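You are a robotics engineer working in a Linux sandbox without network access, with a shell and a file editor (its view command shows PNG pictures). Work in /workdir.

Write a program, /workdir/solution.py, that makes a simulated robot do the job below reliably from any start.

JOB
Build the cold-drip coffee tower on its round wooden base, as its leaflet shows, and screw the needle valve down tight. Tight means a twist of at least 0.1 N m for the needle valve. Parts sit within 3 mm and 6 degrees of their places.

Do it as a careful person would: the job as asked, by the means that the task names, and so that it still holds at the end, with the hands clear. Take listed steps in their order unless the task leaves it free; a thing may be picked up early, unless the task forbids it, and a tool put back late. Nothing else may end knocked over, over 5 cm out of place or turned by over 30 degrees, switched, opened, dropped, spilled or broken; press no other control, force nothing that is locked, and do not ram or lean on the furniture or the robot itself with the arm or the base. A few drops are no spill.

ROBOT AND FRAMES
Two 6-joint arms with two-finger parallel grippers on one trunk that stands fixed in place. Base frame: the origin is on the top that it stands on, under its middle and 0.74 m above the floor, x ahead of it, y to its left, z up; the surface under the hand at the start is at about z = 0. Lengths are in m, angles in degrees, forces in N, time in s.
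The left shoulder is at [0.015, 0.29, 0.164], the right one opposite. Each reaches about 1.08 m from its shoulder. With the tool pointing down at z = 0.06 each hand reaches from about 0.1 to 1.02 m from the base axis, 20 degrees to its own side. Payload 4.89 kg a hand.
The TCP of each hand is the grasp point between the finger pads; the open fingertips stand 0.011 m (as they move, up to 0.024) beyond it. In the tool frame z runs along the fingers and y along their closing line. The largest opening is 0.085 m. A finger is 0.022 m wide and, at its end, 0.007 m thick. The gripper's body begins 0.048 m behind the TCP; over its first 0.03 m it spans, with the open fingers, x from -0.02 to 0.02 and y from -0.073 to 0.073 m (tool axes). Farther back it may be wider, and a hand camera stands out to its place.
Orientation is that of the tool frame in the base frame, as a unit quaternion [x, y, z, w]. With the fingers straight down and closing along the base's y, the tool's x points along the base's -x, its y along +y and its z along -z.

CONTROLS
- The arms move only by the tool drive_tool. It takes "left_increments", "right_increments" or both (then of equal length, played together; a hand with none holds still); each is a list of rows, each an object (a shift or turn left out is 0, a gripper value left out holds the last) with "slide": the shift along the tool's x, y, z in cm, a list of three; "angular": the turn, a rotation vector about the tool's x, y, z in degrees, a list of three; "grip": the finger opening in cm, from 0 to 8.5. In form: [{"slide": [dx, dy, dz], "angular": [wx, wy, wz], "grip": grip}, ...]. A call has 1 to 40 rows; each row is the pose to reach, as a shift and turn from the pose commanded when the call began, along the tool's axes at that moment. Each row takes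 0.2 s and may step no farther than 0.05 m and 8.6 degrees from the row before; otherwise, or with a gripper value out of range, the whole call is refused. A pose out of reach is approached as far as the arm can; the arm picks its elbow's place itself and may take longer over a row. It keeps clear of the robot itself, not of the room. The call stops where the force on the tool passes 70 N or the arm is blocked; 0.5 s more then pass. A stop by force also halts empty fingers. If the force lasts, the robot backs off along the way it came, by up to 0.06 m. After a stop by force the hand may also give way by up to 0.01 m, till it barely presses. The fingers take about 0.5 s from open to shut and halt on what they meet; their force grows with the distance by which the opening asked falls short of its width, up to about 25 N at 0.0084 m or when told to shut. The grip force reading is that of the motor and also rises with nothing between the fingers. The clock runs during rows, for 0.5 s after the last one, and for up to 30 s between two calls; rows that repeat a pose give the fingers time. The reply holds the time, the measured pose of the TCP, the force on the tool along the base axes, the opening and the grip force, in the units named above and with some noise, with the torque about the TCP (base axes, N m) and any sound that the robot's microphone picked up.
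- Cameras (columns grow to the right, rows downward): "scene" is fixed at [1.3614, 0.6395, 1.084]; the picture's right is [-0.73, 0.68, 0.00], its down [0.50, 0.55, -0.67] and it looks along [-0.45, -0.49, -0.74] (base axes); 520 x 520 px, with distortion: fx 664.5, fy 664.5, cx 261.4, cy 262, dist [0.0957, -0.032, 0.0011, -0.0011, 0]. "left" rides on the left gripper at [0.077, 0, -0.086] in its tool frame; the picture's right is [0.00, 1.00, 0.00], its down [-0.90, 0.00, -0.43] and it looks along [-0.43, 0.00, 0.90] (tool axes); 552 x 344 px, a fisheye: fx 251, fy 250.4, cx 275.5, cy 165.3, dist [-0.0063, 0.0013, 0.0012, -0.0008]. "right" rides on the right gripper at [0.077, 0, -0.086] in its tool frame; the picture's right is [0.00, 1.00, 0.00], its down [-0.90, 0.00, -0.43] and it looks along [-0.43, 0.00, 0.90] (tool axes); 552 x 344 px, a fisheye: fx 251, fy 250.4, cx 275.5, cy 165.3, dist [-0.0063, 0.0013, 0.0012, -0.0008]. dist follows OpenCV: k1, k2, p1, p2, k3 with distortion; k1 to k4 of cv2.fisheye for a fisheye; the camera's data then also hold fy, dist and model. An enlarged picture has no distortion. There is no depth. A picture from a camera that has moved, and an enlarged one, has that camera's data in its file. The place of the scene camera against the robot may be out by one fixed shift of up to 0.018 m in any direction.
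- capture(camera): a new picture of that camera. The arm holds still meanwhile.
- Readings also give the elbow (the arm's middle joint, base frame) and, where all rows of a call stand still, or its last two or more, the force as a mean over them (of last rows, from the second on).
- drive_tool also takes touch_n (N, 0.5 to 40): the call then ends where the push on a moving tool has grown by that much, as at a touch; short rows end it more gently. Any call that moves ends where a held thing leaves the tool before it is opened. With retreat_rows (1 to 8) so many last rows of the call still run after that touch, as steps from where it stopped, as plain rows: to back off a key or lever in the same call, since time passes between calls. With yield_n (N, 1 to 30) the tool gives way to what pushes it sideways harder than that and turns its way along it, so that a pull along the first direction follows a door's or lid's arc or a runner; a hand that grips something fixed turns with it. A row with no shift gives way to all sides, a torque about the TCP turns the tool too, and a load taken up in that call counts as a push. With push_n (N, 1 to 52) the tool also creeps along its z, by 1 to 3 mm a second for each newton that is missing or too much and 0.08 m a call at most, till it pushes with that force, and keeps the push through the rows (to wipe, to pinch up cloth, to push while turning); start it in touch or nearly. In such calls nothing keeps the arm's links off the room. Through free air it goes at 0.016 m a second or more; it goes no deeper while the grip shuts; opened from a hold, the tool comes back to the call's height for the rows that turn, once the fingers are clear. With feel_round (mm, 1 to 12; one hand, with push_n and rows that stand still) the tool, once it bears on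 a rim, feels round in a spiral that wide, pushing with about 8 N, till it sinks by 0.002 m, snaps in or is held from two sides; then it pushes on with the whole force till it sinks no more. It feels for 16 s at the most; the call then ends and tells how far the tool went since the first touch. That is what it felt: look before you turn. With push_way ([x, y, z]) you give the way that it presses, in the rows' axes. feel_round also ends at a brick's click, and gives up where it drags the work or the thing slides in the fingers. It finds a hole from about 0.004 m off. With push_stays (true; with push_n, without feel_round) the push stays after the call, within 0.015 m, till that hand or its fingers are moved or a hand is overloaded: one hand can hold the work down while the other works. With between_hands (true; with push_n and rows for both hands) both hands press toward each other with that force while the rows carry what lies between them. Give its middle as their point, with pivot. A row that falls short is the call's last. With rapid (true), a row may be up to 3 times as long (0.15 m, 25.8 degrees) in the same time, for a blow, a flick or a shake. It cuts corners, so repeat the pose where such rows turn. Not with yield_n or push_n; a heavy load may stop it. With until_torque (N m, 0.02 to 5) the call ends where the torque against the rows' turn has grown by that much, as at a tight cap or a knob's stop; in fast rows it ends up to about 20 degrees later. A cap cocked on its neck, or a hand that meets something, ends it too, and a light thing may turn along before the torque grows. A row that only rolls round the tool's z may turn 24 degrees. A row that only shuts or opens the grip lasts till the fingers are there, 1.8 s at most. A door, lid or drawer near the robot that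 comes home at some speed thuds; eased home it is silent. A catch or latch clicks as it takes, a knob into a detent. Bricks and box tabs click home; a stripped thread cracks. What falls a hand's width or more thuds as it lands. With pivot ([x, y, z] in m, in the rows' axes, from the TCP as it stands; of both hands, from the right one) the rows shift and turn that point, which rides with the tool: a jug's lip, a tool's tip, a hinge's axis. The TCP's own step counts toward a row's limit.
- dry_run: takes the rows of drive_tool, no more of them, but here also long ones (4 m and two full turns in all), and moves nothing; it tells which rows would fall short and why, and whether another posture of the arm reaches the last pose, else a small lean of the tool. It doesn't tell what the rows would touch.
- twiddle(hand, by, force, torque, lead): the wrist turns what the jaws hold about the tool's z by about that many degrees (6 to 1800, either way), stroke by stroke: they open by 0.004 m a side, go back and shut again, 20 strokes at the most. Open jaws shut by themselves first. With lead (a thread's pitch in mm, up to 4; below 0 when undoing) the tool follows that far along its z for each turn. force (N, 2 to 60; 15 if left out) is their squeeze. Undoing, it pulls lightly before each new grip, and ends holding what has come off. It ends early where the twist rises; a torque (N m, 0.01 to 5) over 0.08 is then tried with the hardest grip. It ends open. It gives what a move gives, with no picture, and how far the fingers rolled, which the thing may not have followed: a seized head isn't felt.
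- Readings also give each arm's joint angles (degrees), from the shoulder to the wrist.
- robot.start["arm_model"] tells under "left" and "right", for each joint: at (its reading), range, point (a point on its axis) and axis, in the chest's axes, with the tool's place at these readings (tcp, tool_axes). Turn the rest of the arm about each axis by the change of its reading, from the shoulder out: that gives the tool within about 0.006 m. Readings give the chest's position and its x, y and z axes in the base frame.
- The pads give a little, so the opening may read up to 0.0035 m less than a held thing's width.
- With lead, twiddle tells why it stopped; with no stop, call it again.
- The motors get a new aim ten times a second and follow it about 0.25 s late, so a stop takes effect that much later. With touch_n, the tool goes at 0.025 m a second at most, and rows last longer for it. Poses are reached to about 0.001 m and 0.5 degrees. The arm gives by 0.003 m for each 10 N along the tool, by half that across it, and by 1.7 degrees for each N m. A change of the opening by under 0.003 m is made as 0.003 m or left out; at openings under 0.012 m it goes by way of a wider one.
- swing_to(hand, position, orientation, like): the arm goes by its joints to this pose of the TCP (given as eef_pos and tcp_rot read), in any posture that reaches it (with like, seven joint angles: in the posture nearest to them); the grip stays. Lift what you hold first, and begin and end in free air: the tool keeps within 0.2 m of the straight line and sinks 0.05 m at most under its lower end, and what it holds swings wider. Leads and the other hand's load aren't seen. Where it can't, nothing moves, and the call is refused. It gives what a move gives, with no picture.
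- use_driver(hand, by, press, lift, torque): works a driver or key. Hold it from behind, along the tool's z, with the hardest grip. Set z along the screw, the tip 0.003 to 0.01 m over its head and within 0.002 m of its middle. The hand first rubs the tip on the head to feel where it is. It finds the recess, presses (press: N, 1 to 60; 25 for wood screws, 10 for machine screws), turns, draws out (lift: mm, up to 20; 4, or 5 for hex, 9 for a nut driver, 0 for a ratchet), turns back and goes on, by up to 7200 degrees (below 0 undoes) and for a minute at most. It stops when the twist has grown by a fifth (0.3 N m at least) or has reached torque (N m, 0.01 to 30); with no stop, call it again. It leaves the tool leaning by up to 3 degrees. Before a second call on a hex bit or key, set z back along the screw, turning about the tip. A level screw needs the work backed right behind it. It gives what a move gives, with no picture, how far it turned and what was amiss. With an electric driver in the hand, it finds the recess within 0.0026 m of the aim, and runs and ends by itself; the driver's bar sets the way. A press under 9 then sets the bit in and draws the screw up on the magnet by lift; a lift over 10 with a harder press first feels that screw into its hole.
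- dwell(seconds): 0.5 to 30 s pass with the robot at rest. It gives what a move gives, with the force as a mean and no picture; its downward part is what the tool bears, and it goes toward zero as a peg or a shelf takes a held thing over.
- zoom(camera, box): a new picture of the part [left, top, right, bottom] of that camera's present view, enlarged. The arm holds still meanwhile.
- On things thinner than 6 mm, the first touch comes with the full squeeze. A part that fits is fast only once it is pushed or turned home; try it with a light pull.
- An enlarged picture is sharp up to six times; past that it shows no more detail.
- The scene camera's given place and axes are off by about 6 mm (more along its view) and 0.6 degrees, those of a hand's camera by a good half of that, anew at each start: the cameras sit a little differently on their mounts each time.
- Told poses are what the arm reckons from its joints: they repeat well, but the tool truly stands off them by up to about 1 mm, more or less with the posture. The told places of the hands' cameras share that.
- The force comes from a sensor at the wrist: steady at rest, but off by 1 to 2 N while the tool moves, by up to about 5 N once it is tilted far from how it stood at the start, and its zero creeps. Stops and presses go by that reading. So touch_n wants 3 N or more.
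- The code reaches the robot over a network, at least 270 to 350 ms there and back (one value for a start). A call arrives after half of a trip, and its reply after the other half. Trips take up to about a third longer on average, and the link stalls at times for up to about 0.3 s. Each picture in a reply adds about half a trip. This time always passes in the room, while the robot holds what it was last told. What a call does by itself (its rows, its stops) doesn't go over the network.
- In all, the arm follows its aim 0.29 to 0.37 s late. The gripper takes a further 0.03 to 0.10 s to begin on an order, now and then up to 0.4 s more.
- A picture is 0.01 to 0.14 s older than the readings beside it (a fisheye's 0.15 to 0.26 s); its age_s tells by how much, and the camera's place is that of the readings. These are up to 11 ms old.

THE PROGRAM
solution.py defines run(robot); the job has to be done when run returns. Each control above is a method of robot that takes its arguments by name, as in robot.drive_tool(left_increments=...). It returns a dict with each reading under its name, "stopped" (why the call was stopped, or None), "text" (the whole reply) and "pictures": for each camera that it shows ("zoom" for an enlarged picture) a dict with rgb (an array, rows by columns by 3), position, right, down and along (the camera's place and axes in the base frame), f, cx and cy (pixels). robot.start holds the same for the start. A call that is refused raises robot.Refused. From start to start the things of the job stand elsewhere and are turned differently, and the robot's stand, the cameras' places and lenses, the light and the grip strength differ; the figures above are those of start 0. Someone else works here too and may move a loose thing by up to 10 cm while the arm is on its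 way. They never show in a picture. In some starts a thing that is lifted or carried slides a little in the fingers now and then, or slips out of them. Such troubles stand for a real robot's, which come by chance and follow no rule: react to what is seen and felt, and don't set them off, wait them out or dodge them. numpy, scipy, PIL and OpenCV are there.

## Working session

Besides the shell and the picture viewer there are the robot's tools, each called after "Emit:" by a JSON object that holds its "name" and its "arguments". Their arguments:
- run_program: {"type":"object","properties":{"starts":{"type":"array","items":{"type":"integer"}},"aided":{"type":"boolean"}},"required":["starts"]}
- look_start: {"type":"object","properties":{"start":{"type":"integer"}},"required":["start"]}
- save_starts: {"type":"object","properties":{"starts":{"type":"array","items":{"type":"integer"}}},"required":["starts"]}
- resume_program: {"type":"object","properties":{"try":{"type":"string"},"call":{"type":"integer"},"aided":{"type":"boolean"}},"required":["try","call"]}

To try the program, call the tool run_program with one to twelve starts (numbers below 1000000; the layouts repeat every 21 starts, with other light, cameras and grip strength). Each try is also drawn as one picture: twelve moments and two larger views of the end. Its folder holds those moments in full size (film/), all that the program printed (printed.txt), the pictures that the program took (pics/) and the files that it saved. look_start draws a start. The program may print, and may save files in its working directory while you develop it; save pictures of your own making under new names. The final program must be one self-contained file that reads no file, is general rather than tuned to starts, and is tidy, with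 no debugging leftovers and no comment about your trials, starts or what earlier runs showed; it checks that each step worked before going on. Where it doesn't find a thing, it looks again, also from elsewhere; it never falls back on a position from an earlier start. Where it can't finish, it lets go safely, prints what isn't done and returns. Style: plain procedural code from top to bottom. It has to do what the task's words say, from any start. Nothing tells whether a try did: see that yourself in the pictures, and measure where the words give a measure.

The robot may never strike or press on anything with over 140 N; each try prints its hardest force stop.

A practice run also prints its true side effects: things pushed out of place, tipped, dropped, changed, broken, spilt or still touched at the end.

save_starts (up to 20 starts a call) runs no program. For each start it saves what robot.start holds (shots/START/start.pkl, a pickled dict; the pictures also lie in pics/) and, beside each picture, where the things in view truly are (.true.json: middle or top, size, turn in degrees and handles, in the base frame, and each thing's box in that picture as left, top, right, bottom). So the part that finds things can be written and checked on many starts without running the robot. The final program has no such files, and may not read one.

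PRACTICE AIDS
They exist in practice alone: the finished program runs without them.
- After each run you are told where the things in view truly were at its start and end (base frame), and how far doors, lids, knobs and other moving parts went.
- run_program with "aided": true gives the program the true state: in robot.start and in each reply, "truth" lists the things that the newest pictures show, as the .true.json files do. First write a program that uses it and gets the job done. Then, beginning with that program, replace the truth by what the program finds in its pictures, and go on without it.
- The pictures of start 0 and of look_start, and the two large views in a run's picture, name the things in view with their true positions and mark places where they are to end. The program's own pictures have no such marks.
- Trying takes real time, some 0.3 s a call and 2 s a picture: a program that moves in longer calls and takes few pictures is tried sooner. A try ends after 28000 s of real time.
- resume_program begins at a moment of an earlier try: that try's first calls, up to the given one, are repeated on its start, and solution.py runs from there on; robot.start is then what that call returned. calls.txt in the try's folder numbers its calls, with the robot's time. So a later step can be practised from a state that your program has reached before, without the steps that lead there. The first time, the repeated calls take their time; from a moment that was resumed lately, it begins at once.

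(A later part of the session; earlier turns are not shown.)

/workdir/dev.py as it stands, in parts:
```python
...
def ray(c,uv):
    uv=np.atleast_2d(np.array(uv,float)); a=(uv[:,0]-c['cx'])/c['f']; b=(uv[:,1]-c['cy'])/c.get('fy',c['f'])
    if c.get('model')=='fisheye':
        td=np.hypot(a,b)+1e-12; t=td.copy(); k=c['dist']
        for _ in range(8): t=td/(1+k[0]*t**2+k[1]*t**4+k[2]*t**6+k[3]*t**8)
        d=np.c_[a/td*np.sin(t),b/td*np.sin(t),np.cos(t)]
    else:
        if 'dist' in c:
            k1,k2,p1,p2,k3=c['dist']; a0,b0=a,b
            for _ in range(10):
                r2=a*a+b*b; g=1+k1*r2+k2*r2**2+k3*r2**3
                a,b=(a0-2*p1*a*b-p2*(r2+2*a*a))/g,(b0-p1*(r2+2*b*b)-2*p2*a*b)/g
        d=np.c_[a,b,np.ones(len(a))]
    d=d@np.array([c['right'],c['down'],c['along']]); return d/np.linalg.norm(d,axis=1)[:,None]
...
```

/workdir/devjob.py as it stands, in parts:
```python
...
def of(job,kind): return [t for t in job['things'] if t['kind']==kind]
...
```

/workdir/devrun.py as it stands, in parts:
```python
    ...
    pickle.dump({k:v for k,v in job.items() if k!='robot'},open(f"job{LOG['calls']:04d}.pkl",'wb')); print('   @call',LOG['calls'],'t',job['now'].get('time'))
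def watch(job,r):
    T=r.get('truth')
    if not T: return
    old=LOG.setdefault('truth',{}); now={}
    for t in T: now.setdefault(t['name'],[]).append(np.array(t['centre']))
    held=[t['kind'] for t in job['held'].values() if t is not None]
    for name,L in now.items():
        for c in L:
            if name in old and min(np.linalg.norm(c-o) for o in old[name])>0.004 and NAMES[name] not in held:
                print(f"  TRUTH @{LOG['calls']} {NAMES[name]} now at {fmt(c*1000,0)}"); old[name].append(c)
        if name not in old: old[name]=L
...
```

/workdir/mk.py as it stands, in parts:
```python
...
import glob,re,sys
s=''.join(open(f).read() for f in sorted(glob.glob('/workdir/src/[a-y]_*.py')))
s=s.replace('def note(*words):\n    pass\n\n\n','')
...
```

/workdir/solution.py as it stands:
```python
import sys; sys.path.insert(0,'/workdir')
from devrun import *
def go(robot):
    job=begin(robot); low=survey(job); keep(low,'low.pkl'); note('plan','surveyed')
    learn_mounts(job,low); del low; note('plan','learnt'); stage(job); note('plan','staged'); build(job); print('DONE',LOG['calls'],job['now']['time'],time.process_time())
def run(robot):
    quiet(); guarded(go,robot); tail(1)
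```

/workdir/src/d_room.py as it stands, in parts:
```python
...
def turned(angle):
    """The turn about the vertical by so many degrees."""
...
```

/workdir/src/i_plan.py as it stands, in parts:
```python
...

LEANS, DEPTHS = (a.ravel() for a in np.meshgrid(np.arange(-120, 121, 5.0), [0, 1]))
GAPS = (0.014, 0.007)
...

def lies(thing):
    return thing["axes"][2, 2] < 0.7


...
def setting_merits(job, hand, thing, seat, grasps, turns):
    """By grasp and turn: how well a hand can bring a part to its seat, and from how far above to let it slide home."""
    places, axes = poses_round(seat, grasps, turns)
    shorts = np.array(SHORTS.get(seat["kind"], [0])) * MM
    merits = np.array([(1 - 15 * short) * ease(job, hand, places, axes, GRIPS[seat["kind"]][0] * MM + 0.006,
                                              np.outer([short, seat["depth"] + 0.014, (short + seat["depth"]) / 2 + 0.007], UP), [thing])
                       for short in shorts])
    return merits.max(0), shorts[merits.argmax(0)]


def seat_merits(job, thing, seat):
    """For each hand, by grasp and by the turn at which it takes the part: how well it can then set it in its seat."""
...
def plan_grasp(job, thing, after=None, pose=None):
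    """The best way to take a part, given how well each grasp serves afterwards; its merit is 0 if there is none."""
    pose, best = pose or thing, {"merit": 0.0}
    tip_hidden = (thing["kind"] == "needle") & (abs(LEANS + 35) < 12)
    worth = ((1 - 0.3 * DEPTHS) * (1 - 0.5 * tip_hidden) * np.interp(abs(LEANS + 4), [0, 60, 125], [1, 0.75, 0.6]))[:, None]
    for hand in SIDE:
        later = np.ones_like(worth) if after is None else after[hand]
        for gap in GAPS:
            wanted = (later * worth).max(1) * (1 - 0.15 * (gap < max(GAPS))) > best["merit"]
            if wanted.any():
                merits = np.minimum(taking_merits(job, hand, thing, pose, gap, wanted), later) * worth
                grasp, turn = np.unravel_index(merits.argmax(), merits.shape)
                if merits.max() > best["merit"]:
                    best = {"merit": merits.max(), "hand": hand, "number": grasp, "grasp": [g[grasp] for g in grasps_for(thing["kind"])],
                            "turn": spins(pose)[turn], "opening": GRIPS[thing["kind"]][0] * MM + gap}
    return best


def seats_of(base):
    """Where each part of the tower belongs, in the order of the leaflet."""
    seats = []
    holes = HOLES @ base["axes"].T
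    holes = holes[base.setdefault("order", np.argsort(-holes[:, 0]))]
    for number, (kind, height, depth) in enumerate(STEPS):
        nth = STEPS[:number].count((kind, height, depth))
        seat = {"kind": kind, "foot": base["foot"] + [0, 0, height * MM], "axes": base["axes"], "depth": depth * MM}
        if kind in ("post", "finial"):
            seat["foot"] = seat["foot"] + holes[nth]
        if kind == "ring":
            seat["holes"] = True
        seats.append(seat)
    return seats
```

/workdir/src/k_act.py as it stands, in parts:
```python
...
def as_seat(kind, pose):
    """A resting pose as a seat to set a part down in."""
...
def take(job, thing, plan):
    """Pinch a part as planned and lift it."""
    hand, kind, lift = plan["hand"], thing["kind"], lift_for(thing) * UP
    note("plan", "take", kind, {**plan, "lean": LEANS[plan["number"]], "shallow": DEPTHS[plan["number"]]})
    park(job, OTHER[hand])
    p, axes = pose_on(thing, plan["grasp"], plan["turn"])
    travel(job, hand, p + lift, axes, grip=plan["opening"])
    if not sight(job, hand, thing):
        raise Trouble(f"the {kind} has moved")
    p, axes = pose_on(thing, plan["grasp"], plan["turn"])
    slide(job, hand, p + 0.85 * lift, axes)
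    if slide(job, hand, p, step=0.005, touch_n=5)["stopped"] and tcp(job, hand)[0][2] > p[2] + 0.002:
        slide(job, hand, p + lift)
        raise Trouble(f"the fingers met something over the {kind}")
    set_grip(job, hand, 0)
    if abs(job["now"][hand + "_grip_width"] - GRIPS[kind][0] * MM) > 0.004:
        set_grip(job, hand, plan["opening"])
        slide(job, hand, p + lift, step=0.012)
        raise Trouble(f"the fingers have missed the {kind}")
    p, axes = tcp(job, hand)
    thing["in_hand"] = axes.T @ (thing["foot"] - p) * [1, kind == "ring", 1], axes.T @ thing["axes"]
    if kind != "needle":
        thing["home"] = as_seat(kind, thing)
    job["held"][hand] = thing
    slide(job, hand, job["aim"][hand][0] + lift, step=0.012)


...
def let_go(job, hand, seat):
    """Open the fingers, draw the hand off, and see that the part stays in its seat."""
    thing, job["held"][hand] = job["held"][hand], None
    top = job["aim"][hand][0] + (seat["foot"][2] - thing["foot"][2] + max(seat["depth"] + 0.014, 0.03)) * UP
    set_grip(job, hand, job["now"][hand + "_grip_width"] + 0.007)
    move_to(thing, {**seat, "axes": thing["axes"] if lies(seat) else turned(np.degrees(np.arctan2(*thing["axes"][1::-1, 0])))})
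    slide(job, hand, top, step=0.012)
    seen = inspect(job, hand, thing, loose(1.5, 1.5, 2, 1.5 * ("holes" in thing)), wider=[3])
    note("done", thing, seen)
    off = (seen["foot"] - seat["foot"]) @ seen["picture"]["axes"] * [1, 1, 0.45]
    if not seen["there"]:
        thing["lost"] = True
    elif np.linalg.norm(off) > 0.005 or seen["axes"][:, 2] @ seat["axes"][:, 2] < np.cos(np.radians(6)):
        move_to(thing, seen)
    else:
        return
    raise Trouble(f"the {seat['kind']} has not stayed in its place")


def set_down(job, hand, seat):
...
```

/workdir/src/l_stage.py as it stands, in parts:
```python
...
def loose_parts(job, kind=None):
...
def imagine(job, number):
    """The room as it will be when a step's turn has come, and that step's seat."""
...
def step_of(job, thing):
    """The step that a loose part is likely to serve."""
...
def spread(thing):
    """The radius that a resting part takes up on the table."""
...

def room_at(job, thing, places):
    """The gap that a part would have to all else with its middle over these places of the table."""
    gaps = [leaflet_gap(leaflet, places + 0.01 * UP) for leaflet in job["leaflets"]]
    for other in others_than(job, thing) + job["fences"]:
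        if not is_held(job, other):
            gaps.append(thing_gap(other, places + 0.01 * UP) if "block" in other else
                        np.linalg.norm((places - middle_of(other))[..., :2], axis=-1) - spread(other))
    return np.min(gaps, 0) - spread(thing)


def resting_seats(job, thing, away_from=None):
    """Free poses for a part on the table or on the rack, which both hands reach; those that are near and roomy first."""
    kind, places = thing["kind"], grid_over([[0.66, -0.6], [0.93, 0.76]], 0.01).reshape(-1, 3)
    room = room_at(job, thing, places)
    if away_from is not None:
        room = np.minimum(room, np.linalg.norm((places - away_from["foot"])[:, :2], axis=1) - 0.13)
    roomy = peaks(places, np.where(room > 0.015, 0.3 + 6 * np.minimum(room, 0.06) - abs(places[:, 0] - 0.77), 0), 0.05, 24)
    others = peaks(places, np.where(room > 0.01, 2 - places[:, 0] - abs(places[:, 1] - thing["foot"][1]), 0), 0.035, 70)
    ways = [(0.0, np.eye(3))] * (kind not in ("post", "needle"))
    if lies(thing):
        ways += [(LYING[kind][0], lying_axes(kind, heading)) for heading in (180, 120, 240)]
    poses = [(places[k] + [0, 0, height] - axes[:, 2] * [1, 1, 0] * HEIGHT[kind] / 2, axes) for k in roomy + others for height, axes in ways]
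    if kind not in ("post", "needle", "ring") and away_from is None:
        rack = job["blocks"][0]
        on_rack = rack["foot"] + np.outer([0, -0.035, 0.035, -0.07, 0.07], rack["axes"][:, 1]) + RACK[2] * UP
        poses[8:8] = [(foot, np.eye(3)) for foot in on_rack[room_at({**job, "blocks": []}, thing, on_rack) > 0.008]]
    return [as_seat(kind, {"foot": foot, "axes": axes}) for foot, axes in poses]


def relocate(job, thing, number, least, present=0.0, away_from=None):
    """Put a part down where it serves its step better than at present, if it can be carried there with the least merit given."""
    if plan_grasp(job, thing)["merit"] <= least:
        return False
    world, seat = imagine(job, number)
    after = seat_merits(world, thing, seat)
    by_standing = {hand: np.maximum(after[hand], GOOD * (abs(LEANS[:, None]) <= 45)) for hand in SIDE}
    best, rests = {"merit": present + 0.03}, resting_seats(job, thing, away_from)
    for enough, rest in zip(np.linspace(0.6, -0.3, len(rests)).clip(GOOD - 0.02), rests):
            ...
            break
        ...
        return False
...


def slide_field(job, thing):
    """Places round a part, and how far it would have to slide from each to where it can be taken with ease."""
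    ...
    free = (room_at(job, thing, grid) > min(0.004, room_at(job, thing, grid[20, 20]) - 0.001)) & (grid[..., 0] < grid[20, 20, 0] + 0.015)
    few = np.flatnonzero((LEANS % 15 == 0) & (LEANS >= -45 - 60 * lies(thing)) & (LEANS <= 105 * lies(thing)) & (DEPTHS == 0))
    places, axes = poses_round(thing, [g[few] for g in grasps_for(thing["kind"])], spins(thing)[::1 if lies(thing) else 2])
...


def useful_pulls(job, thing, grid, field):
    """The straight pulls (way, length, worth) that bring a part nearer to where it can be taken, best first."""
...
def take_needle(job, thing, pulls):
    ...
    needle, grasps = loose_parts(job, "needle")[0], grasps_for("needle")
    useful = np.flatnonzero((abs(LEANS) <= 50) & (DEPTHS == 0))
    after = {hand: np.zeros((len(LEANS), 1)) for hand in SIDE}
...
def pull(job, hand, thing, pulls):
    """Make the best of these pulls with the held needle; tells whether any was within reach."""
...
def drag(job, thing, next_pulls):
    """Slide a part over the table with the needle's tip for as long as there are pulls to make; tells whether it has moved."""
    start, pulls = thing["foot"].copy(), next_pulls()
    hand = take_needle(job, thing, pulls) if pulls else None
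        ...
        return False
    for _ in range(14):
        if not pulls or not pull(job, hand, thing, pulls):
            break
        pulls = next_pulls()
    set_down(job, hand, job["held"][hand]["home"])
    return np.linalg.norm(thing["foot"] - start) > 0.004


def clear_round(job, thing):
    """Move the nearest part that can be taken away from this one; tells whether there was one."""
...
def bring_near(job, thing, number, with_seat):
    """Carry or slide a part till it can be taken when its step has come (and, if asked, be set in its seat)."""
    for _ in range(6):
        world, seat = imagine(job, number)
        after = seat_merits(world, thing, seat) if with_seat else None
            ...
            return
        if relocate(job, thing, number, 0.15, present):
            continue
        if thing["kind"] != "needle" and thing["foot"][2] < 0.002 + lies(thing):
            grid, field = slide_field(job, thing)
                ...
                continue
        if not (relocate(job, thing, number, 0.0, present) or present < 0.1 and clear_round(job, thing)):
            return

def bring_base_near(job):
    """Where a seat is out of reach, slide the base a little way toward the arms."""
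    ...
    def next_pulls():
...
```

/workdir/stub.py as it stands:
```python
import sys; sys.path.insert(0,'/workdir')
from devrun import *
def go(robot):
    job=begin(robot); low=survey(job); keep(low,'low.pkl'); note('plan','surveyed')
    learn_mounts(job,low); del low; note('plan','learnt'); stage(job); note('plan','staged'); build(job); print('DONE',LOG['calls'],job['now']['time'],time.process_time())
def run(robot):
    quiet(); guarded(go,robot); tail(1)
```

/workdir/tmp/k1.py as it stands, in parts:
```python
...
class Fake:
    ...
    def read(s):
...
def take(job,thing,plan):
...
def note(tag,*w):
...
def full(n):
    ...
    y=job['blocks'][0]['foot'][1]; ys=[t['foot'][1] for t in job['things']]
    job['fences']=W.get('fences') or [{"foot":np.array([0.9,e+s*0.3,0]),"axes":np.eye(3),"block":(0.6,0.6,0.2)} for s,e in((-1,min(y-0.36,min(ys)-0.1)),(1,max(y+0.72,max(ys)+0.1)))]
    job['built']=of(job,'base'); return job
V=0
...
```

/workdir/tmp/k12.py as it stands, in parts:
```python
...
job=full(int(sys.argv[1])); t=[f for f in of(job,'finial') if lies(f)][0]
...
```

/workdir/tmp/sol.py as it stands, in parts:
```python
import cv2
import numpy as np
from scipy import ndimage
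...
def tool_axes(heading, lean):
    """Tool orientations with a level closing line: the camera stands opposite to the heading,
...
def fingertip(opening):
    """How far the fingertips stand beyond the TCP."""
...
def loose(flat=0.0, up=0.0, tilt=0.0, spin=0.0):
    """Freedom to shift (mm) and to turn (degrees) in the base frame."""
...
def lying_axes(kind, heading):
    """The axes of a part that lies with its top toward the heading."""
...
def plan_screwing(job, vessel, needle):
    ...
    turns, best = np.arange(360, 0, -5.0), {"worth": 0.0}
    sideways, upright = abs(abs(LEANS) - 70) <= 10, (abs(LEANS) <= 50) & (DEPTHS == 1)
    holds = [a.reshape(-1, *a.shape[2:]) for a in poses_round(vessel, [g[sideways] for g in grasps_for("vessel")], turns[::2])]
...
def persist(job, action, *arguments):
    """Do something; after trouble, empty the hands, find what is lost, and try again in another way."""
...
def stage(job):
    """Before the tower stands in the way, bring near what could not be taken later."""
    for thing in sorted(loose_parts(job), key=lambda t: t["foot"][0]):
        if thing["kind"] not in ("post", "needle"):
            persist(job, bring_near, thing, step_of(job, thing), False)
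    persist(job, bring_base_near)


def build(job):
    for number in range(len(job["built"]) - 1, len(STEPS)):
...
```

View /workdir/tmp/m.png

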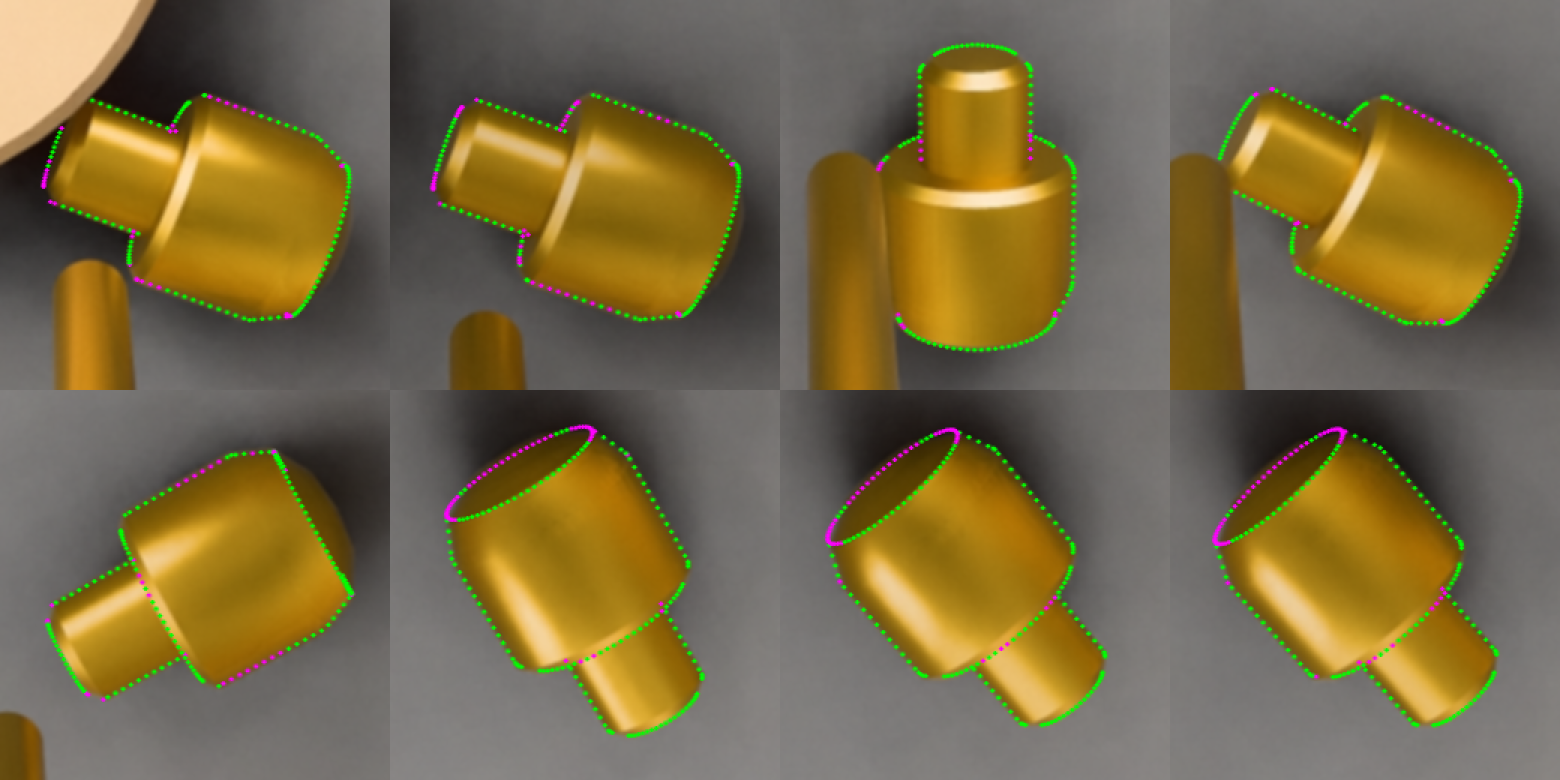

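```bash
cd /workdir; cat > ed.py <<'EOF'
def sub(f,a,b):
    f='/workdir/src/'+f+'.py'; s=open(f).read(); assert s.count(a)==1,(f,s.count(a),a); open(f,'w').write(s.replace(a,b))
def between(f,a,b,new):
    f='/workdir/src/'+f+'.py'; s=open(f).read(); i=s.index(a); j=s.index(b,i) if b else len(s); open(f,'w').write(s[:i]+new+s[j:])
EOF
./py - <<'EOF'
from ed import *
between('i_plan','LEANS, DEPTHS =','def lies(','''# A grasp is a lean of the fingers from the part's axis and a style: deep, shallow, or fit for a part that lies.
DEEP, SHALLOW, FALLEN = range(3)
LEANS, STYLES = np.array([(lean, style) for style in range(3) for lean in range(-120, 121, 5)
                          if (abs(lean) >= 40 if style == FALLEN else abs(lean) <= 80)]).T
GAPS = (0.014, 0.007)


def grasps_for(kind):
    """For each grasp, the tool's pose in the frame of the part that it pinches."""
    width, covered, lowest, spare = np.array(GRIPS[kind]) * MM
    axes, slant = tool_axes(0.0, LEANS), np.radians(abs(LEANS))
    aside, beyond = np.clip(LEANS / 45, -1, 1) * 0.007, np.clip(abs(LEANS) / 30 - 1.5, 0, 1) * 0.005
    height = np.maximum(covered + beyond, lowest + (0.011 - abs(aside)) * np.sin(slant) + beyond * np.cos(slant)) + (STYLES == SHALLOW) * spare
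    pinch = np.c_[0 * height, np.full(len(height), 0.0442 * (kind == "ring")), height]
    # On a part that lies, the pads' lowest corner dips past its axis, nearly to the table.
    fallen, dip, rise = STYLES == FALLEN, min(0.4 * width, 0.009), np.tan(slant[STYLES == FALLEN])
    pinch[fallen, 0] = dip * np.sign(LEANS[fallen])
    pinch[fallen, 2] = covered + 0.004 + np.where(rise > 0, np.minimum(dip * rise, 0.022 * np.sin(slant[fallen])), -dip / rise)
    aside[fallen], beyond[fallen] = -0.011 * np.sign(LEANS[fallen] * rise), 0
    return pinch - np.einsum("nij,nj->ni", axes, np.c_[aside, 0 * aside, fingertip(width) - beyond]), axes


''')
sub('i_plan','''    worth = ((1 - 0.3 * DEPTHS) * (1 - 0.5 * tip_hidden) * np.interp(abs(LEANS + 4), [0, 60, 125], [1, 0.75, 0.6]))[:, None]
''','''    style = np.array([0, 0, 1] if lies(pose) else [1, 0.7, 0])[STYLES]
    worth = (style * (1 - 0.5 * tip_hidden) * np.interp(abs(LEANS + 4), [0, 60, 125], [1, 0.75, 0.6]))[:, None]
''')
sub('k_act','"shallow": DEPTHS[plan["number"]]','"style": STYLES[plan["number"]]')
sub('l_stage','''(LEANS % 15 == 0) & (LEANS >= -45 - 60 * lies(thing)) & (LEANS <= 105 * lies(thing)) & (DEPTHS == 0))''',
 '''(LEANS % 15 == 0) & ((STYLES == FALLEN) if lies(thing) else (STYLES == DEEP) & (LEANS >= -45) & (LEANS <= 0)))''')
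sub('l_stage','(abs(LEANS) <= 50) & (DEPTHS == 0)','(abs(LEANS) <= 50) & (STYLES != SHALLOW)')
sub('m_screw','sideways, upright = abs(abs(LEANS) - 70) <= 10, (abs(LEANS) <= 50) & (DEPTHS == 1)','sideways, upright = (abs(LEANS) >= 60) & (STYLES != FALLEN), (abs(LEANS) <= 50) & (STYLES == SHALLOW)')
between('l_stage','def relocate(','def slide_field(','''def promise(job, thing, after, pose):
    """How well a part serves its step from a pose. It counts a little that it can be carried on from there, or at least stood up."""
    onward = np.where(abs(LEANS) <= 50, 0.12, 0.05)[:, None] if lies(pose) else 0.2
    return plan_grasp(job, thing, {hand: np.maximum(after[hand], onward) for hand in SIDE}, pose)["merit"]


def relocate(job, thing, number, least, away_from=None):
    """Put a part down where it serves its step better than at present, if it can be carried there with the least merit given."""
    if plan_grasp(job, thing)["merit"] <= least:
        return False
    world, seat = imagine(job, number)
    after, rests = seat_merits(world, thing, seat), resting_seats(job, thing, away_from)
    best = {"merit": 0.02 + (away_from is None) * promise(world, thing, after, thing)}
    for enough, rest in zip(np.linspace(0.6, -0.3, len(rests)).clip(GOOD - 0.02), rests):
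        later = promise(world, thing, after, rest)
        plan = plan_grasp(job, thing, seat_merits(job, thing, rest)) if later > best["merit"] + 0.002 else {"merit": 0.0}
        if plan["merit"] > least and min(later, 3 * plan["merit"]) > best["merit"]:
            best = {"merit": min(later, 3 * plan["merit"]), "plan": plan, "rest": rest}
        if "plan" in best and best["merit"] > enough:
            break
    if "plan" not in best:
        return False
    note("plan", "relocate", thing["kind"], best["merit"], best["rest"]["foot"] * 1000, best["rest"]["axes"][:, 2])
    take(job, thing, best["plan"])
    set_down(job, best["plan"]["hand"], best["rest"])
    return True


''')
sub('l_stage','relocate(job, thing, number, 0.15, present)','relocate(job, thing, number, 0.15)')
sub('l_stage','relocate(job, thing, number, 0.0, present)','relocate(job, thing, number, 0.0)')
sub('l_stage','''    for _ in range(14):
        if not pulls or not pull(job, hand, thing, pulls):
            break
        pulls = next_pulls()
    set_down(job, hand, job["held"][hand]["home"])
    return np.linalg.norm(thing["foot"] - start) > 0.004
''','''    while pulls and len(track) < 16 and pull(job, hand, thing, pulls):
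        track.append(thing["foot"].copy())
        pulls = next_pulls() if len(track) < 4 or np.linalg.norm(track[-1] - track[-4]) > 0.004 else []
    set_down(job, hand, job["held"][hand]["home"])
    return np.linalg.norm(track[-1] - track[0]) > 0.004
''')
sub('l_stage','start, pulls = thing["foot"].copy(), next_pulls()','track, pulls = [thing["foot"].copy()], next_pulls()')
sub('l_stage','''    for _ in range(6):
        world, seat = imagine(job, number)''','''    for _ in range(8):
        world, seat = imagine(job, number)''')
sub('n_build','''    for thing in sorted(loose_parts(job), key=lambda t: t["foot"][0]):
        if thing["kind"] not in ("post", "needle"):
            persist(job, bring_near, thing, step_of(job, thing), False)
    persist(job, bring_base_near)
''','''    for thing in sorted(loose_parts(job), key=lambda t: t["foot"][0]):
        if thing["kind"] not in ("post", "needle"):
            with contextlib.suppress(Trouble):
                persist(job, bring_near, thing, step_of(job, thing), False)
    with contextlib.suppress(Trouble):
        persist(job, bring_base_near)
''')
sub('a_head','import cv2\n','import contextlib\n\nimport cv2\n')
EOF
grep -n DEPTHS src/*.py; sed -i 's/DEPTHS/STYLES/g' tmp/k12.py tmp/k7.py
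./py - <<'EOF'
import re
s=open('/workdir/tmp/k1.py').read()
s=s.replace("    job['built']=of(job,'base'); return job","    nd=of(job,'needle')[0]; nd['home']={**as_seat('needle',nd),'on':[]}\n    job['built']=of(job,'base'); return job")
s=s.replace("(-1,min(y-0.36,min(ys)-0.1))","(-1,min(y-0.34,min(ys)-0.1))")
open('/workdir/tmp/k1.py','w').write(s)
EOF
./py tmp/k12.py 19 | cut -c1-330; ./py tmp/k12.py 1 | head -4 | cut -c1-200
```

```text
left 0.014 []
left 0.007 []
right 0.014 [(-110, 2, 0, 0.11), (-105, 2, 0, 0.13), (105, 2, 1, 0.11), (110, 2, 1, 0.08)]
right 0.007 [(-110, 2, 0, 0.09), (-105, 2, 0, 0.11), (105, 2, 1, 0.1), (110, 2, 1, 0.07)]
standing: max |lean| feasible (merit>.3), by hand; lying: min |lean| over headings
 0.70     -        -    |    -        -    |    -        -    |    -        -    |    -        -    |
          -       -   |    -       -   |    -       -   |    -       -   |    -       -   |
 0.60   -60/ 55    -    |  -60/ 55    -    |  -55/ 50    -    |  -45/ 45    -    |  -40/ 35    -    |
        40@300    -   |  40@300    -   |  45@300    -   |  50@270    -   |  55@270    -   |
 0.50   -60/ 55    -    |  -60/ 55    -    |  -55/ 50    -    |  -50/ 45    -    |  -45/ 40    -    |
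        40@300    -   |  40@300    -   |  45@300    -   |  45@270    -   |  50@270    -   |
 0.40   -60/ 55    -    |  -60/ 55    -    |  -60/ 50    -    |  -50/ 45    -    |  -45/ 40    -    |
        40@300    -   |  40@300    -   |  40@270    -   |  45@270    -   |  50@270    -   |
 0.30   -60/ 50    -    |  -60/ 50    -    |  -55/ 45    -    |  -45/ 45    -    |  -40/ 40    -    |
        40@300    -   |  45@ 60    -   |  45@270    -   |  50@270    -   |  55@240    -   |
 0.20   -60/ 55    -    |  -60/ 55    -    |  -60/ 55    -    |  -50/ 40    -    |  -50/ 40    -    |
        40@ 60    -   |  40@ 60    -   |  45@ 60    -   |  40@ 90    -   |  45@ 90    -   |
 0.10   -60/ 55    -    |  -60/ 55    -    |    -        -    |    -        -    |    -        -    |
        40@ 60    -   |  55@ 90    -   |  80@180    -   |    -       -   |    -       -   |
 0.00     -        -    |    -        -    |    -        -    |  -45/ 40    -    |  -35/ 30    -    |
          -       -   |    -       -   |  90@  0    -   |  50@ 90    -   |  60@120    -   |
-0.10     -        -    |    -        -    |    -        -    |    -      -20/ 20|    -        -    |
          -       -   |    -       -   |    -     80@330|    -     95@180|    -       -   |
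-0.20     -        -    |    -        -    |    -      -35/ 35|    -      -30/ 30|    -      -25/ 20|
          -       -   |    -       -   |    -     70@330|    -     75@300|    -     85@270|
-0.30     -      -45/ 40|    -      -35/ 35|    -      -30/ 30|    -      -25/ 25|    -      -20/ 15|
          -     55@  0|    -     60@ 30|    -     65@ 60|    -     75@ 60|    -     80@300|
-0.40     -      -40/-40|    -      -40/-40|    -      -40/-40|    -        -    |    -        -    |
          -       -   |    -       -   |    -       -   |    -       -   |    -       -   |
left 0.014 []
left 0.007 []
right 0.014 []
right 0.007 []
```

```bash
cd /workdir; ./py - <<'EOF'
from ed import *
between('l_stage','''    ways = [(0.0, np.eye(3))] * (kind not in''','def promise(','''    spots = list(places[roomy + others])
    if kind != "ring" and HEIGHT[kind] < 0.08 and away_from is None:
        rack = job["blocks"][0]
        on_rack = rack["foot"] + np.outer([0, -0.035, 0.035, -0.07, 0.07], rack["axes"][:, 1]) + RACK[2] * UP
        spots[8:8] = on_rack[room_at({**job, "blocks": []}, thing, on_rack) > 0.008]
    ways = [(0.0, np.eye(3))] * (HEIGHT[kind] < 0.08)
    if lies(thing):
        ways += [(LYING[kind][0], lying_axes(kind, heading)) for heading in range(0, 360, 30)]
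    return [as_seat(kind, {"foot": spot + [0, 0, height] - axes[:, 2] * [1, 1, 0] * HEIGHT[kind] / 2, "axes": axes})
            for spot in spots for height, axes in ways]


''')
sub('l_stage','thing["foot"][2] < 0.002 + lies(thing):','thing["foot"][2] < 0.002 + lies(thing) * LYING.get(thing["kind"], [0])[0]:')
EOF
(timeout 1200 ./py tmp/k1.py 19 > tmp/k_a.txt 2>&1 &); timeout 500 ./py tmp/k1.py 1 > tmp/k_b.txt 2>&1; cat tmp/k_a.txt tmp/k_b.txt
```

```text
L 19 base [0.866 0.125]
L 1 base [0.864 0.205]
   plan pull finial left [1.] [60.] [0.] [  5.18 -19.32]
   plan pull finial left [1.] [90.] [0.] [  5.18 -19.32]
   plan pull finial left [0.94] [80.] [-12.] [ -0. -20.]
   plan pull finial left [0.94] [80.] [-12.] [ -0. -20.]
   plan pull finial left [0.94] [90.] [-12.] [-10.   -17.32]
   plan pull finial left [0.72] [90.] [-12.] [ -0. -20.]
   plan pull finial left [0.78] [90.] [-12.] [-2.5  -4.33]
   plan relocate lid 0.27 [ 770. -290.    0.] [0. 0. 1.]
   take lid right m=0.13 lean -20
   plan relocate finial 0.9 [740. 270.   0.] [0. 0. 1.]
   plan pull sieve left [0.29] [330.] [36.] [-7.76 28.98]
   plan pull sieve left [0.56] [130.] [-36.] [-15.    25.98]
   plan pull sieve left [0.88] [170.] [-24.] [-21.21  21.21]
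   plan pull sieve left [0.88] [120.] [-24.] [-15.    25.98]
   plan relocate sieve 0.93 [920. 620.   0.] [0. 0. 1.]
   plan pull vessel left [-0.94] [0.] [-12.] [-56.57 -56.57]
   staged 20 s
   plan relocate finial 0.92 [770.  -10.   22.5] [0. 0. 1.]
   plan relocate finial 0.35 [ 758.31 -196.75    9.  ] [0.87 0.5  0.  ]
   TROUBLE the vessel is out of reach
   TROUBLE the vessel is out of reach
   TROUBLE the vessel is out of reach
   TROUBLE the vessel is out of reach
   TROUBLE the vessel is out of reach
   TROUBLE the vessel is out of reach
   TROUBLE the vessel is out of reach
   TROUBLE the vessel is out of reach
Traceback (most recent call last):
  File "/workdir/src/n_build.py", line 76, in build
    persist(job, build_step, number)
    ~~~~~~~^^^^^^^^^^^^^^^^^^^^^^^^^
  File "/workdir/src/n_build.py", line 29, in persist
    return action(job, *arguments)
  File "/workdir/src/n_build.py", line 54, in build_step
    raise Trouble(f"the {seat['kind']} is out of reach")
devjob.Trouble: the vessel is out of reach
   built 16 calls 470 t 782 cpu 57
```

```bash
cd /workdir; cat tmp/k_a.txt; ./py - <<'EOF'
from ed import *
sub('k_act','''    p, axes = tcp(job, hand)
    thing["in_hand"] = axes.T @ (thing["foot"] - p) * [1, kind == "ring", 1], axes.T @ thing["axes"]
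''','''    p, axes = tcp(job, hand)
    own_axes = thing["axes"] if "holes" in thing else thing["axes"] @ turned(plan["turn"])
    thing["in_hand"] = axes.T @ (thing["foot"] - p) * [1, kind == "ring", 1], axes.T @ own_axes
''')
EOF
timeout 500 ./py tmp/k1.py 1 > tmp/k_b.txt 2>&1; cat tmp/k_a.txt; tail -n +12 tmp/k_b.txt
```

```text
L 19 base [0.866 0.125]
L 19 base [0.866 0.125]
   plan relocate finial 0.88 [760. 210.   0.] [0. 0. 1.]
   plan relocate finial 0.06 [ 860.  -146.5    9. ] [-0. -1.  0.]
   take finial right m=0.05 lean -105
   plan relocate finial 0.36 [ 798.31 -366.75    9.  ] [0.87 0.5  0.  ]
   take finial right m=0.13 lean -85
   plan pull filter left [0.86] [160.] [-24.] [-28.98  -7.76]
   plan pull filter left [0.88] [160.] [-24.] [-9.66 -2.59]
   plan relocate filter 0.77 [870. 280.   0.] [0. 0. 1.]
   plan pull funnel left [0.94] [140.] [-12.] [-56.57  56.57]
   plan pull funnel left [1.] [100.] [0.] [-14.14  14.14]
   plan pull sieve right [0.27] [30.] [24.] [-28.98   7.76]
   plan pull sieve right [0.86] [220.] [-24.] [-28.98  -7.76]
   plan pull sieve right [0.88] [170.] [-24.] [-28.98  -7.76]
   plan pull sieve right [0.94] [220.] [-12.] [-25.98 -15.  ]
   plan pull sieve right [0.94] [180.] [-12.] [-25.98 -15.  ]
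   plan pull sieve right [0.94] [170.] [-12.] [-9.66 -2.59]
   staged 76 s
   screw 5.7
   built 19 calls 524 t 923 cpu 90
   plan pull sieve left [0.39] [150.] [-36.] [-15.    25.98]
   plan pull sieve left [0.8] [130.] [-36.] [-15.    25.98]
   plan pull sieve left [0.88] [140.] [-24.] [-15.    25.98]
   plan pull sieve left [0.88] [120.] [-24.] [-15.    25.98]
   plan relocate sieve 0.93 [920. 620.   0.] [0. 0. 1.]
   plan pull vessel left [0.59] [160.] [-12.] [-60.   0.]
   plan relocate vessel 0.82 [730. 200.   0.] [0. 0. 1.]
   staged 20 s
   plan relocate finial 0.92 [770.  -10.   22.5] [0. 0. 1.]
   plan relocate finial 0.35 [ 758.31 -196.75    9.  ] [0.87 0.5  0.  ]
   screw 5.3
   built 19 calls 571 t 1004 cpu 48
```

```bash
cd /workdir; ./py - <<'EOF'
from ed import *
between('l_stage','def clear_round(','def bring_base_near(','''def clear_round(job, thing, wanted):
    """Move a neighbour away from a part, if without its neighbours it could be taken with the merit wanted; tells whether one was moved."""
    def distance(other):
        return np.linalg.norm(other["foot"] - thing["foot"]) - spread(other)

    def merit_without(parts):
        return plan_grasp({**job, "things": [t for t in job["things"] if not any(t is part for part in parts)]}, thing)["merit"]

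    near = [t for t in loose_parts(job) if t is not thing and on_table(t) and distance(t) < 0.11]
    return merit_without(near) >= wanted and any(relocate(job, t, step_of(job, t), 0.1, away_from=thing)
                                                 for t in sorted(near, key=lambda t: distance(t) - merit_without([t])))


def slide_near(job, thing):
    """Slide a part toward a place where it can be taken with ease; tells whether it has moved."""
    if thing["kind"] == "needle" or not on_table(thing):
        return False
    grid, field = slide_field(job, thing)
    return drag(job, thing, lambda: useful_pulls(job, thing, grid, field))


def bring_near(job, thing, number, with_seat):
    """Carry or slide a part till it can be taken when its step has come (and, if asked, be set in its seat)."""
    for _ in range(10):
        world, seat = imagine(job, number)
        after = seat_merits(world, thing, seat) if with_seat else None
        present = plan_grasp(world, thing, after)["merit"]
        if present >= min(GOOD - 0.05, 0.6 * max(m.max() for m in after.values()) if after else 1):
            return
        if not (relocate(job, thing, number, 0.15) or clear_round(job, thing, max(GOOD, plan_grasp(job, thing)["merit"] + 0.15))
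                or slide_near(job, thing) or relocate(job, thing, number, 0.0) or present < 0.1 and clear_round(job, thing, 0.0)):
            return


''')
sub('l_stage','''def room_at(''','''def on_table(thing):
    return thing["foot"][2] < 0.002 + (LYING[thing["kind"]][0] if lies(thing) else 0)


def room_at(''')
EOF
(timeout 570 ./py tmp/k1.py 19 0 2 3 4 5 6 7 8 9 > tmp/k_a.txt 2>&1 &); timeout 570 ./py tmp/k1.py 1 10 11 12 13 14 15 16 17 18 > tmp/k_b.txt 2>&1; sleep 5; cat > tmp/sum.py <<'EOF'
import sys,re
for f in sys.argv[1:]:
    out=''
    for l in open(f):
        l=l.strip()
        if l.startswith('L '): out+='\n'+l.split(' base')[0]+': '
        elif l.startswith('plan pull'): w=l.split(); out+=f"p-{w[2][:4]}{w[3][0].upper()}{float(w[4].strip('[]')):.1f} "
        elif l.startswith('plan relocate'): w=l.split(); out+=f"R-{w[2][:4]}{w[3]} "
        elif l.startswith('take'): out+='('+l[5:]+') '
        else: out+='| '+l[:70]+' '
    print(out)
EOF
./py tmp/sum.py tmp/k_a.txt tmp/k_b.txt
```

```text
L 19: R-fini0.88 R-fini0.06 (finial right m=0.05 lean -105) R-fini0.36 (finial right m=0.13 lean -85) p-filtL0.9 p-filtL0.9 R-filt0.77 p-funnL0.9 p-funnL1.0 p-sievR0.4 p-sievR0.7 p-sievR0.9 p-sievR0.9 p-sievR0.9 p-sievR0.9 | staged 75 s | screw 5.7 | built 19 calls 526 t 927 cpu 88 
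L 0: p-funnR0.9 p-funnR0.9 p-funnR0.9 | staged 3 s | screw 7.1 | built 19 calls 379 t 692 cpu 28 
L 2: p-sievR0.8 p-sievR0.9 p-sievR0.9 | staged 3 s | screw 6.0 | built 19 calls 381 t 716 cpu 24 
L 3: R-vess0.95 p-lidR1.0 | staged 6 s | screw 6.1 | built 19 calls 372 t 677 cpu 28 
L 4: p-lidR1.0 | staged 4 s | screw 5.7 | built 19 calls 362 t 663 cpu 22 
L 5: p-sievL0.9 p-sievL0.9 | staged 3 s | screw 6.2 | built 19 calls 370 t 666 cpu 21 
L 6: R-funn0.45 (funnel left m=0.15 lean -30) p-sievR0.9 p-sievR0.9 p-sievR0.9 p-sievR0.9 R-siev0.67 R-filt0.52 (filter right m=0.17 lean -20) | staged 12 s | screw 6.4 | built 19 calls 434 t 824 cpu 34 
L 7: R-cham0.98 p-sievR0.9 p-sievR0.9 | staged 4 s | screw 6.1 | built 19 calls 385 t 713 cpu 27 
L 8: R-lid0.64 R-vess0.82 (needle right m=0.08 lean 15) p-finiR0.1 p-finiR0.5 p-finiR0.8 p-finiR0.6 p-finiR0.4 p-finiR0.8 | staged 9 s 

L 1: p-finiL1.0 p-finiL1.0 p-finiL0.9 p-finiL0.9 p-finiL0.9 p-finiL0.9 p-finiL0.6 R-lid0.27 (lid right m=0.13 lean -20) R-fini0.9 p-sievL0.4 p-sievL0.8 p-sievL0.9 p-sievL0.9 R-siev0.93 p-vessL0.6 R-vess0.82 | staged 21 s R-fini0.92 R-fini0.35 | screw 5.3 | built 19 calls 571 t 1004 cpu 49 
L 10: p-sievR0.9 p-sievR0.9 p-sievR0.9 p-sievR1.0 p-sievR1.0 | staged 4 s R-siev0.87 R-fini0.9 R-fini0.8 R-lid0.64 | screw 5.4 | built 19 calls 454 t 838 cpu 26 
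L 11: p-finiR0.9 p-finiR1.0 p-finiR1.0 p-baseL1.0 | staged 5 s R-siev0.87 R-fini0.84 | screw 3.0 | built 19 calls 431 t 785 cpu 16 
L 12: p-funnL0.9 p-chamR0.9 | staged 4 s | screw 6.2 | built 19 calls 384 t 721 cpu 25 
L 13: p-finiR0.9 p-finiR0.9 p-finiR0.9 R-fini0.9 p-finiR0.9 p-finiR0.9 p-finiR0.8 p-finiR1.0 p-finiR1.0 p-finiR1.0 | staged 9 s | screw 7.0 | built 19 calls 466 t 875 cpu 32 
L 14: R-siev0.95 p-funnR1.0 p-funnR1.0 p-filtR0.7 p-filtR0.7 | staged 7 s | screw 5.6 | built 19 calls 417 t 774 cpu 24 
L 15: R-fini0.45 (finial right m=0.15 lean -5) R-fini0.82 (needle left m=0.20 lean 25) p-vessL0.2 p-vessL0.7 R-vess0.95 p-filtL0.6 p-filtL0.8 | staged 9 s R-lid0.42 | screw 7.9 | built 19 calls 456 t 820 cpu 29 
L 16: p-finiL1.0 p-finiL1.0 p-finiL1.0 R-fini0.94 p-finiR0.9 p-finiR0.9 p-finiR1.0 p-finiR1.0 R-vess0.95 p-lidR0.9 | staged 14 s R-siev0.87 R-fini0.84 R-lid0.39 | screw 5.4 | built 19 calls 522 t 925 cpu 30 
L 17: p-lidR1.0 p-lidR1.0 R-cham0.98 p-filtR0.5 p-filtR0.6 p-filtR0.6 | staged 5 s | screw 6.5 | built 19 calls 427 t 780 cpu 26 
L 18: R-fini0.88 R-fini0.68 (finial left m=0.23 lean 5) p-sievR0.9 p-sievR0.9 p-sievR1.0 p-lidL0.5 p-lidL0.9 R-lid0.62 (needle left m=0.25 lean -15) p-funnL0.3 p-funnL0.9 p-funnL1.0 p-funnL1.0 | staged 13 s R-siev0.8 | screw 5.4 | built 19 calls 514 t 883 cpu 28 
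```

```bash
cd /workdir; ./py - <<'EOF'
from ed import *
sub('i_plan','''    shorts = np.array(SHORTS.get(seat["kind"], [0])) * MM
''','''    shorts = np.array(seat.get("shorts", [0])) * MM
''')
sub('i_plan','''"axes": base["axes"], "depth": depth * MM}''','''"axes": base["axes"], "depth": depth * MM,
                "shorts": SHORTS.get(kind, [0])}''')
sub('k_act','loose(1.5, 1.5, 2, 1.5 * ("holes" in thing)), wider=[3])','loose(1.5, 1.5, 2, 1.5 * ("holes" in thing) + 3 * lies(thing)), wider=[3])')
s=open('/workdir/devrun.py').read()
s=s.replace("    watch(job,r)\n    ex=","    watch(job,r)\n    if LOG['calls']>LOG.get('cap',850): raise RuntimeError('call cap')\n    ex=")
open('/workdir/devrun.py','w').write(s)
EOF
./py tmp/sum.py tmp/k_a.txt | tail -3; pkill -f k1.py; cp stub.py solution.py
```

```text
L 7: R-cham0.98 p-sievR0.9 p-sievR0.9 | staged 4 s | screw 6.1 | built 19 calls 385 t 713 cpu 27 
L 8: R-lid0.64 R-vess0.82 (needle right m=0.08 lean 15) p-finiR0.1 p-finiR0.5 p-finiR0.8 p-finiR0.6 p-finiR0.4 p-finiR0.8 | staged 9 s R-fini0.88 R-fini0.78 | screw 6.0 | built 19 calls 460 t 833 cpu 27 
L 9: p-sievR0.9 p-sievR0.9 p-sievR0.9 p-sievR0.9 R-siev0.98 p-lidL0.9 | staged 8 s 
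```

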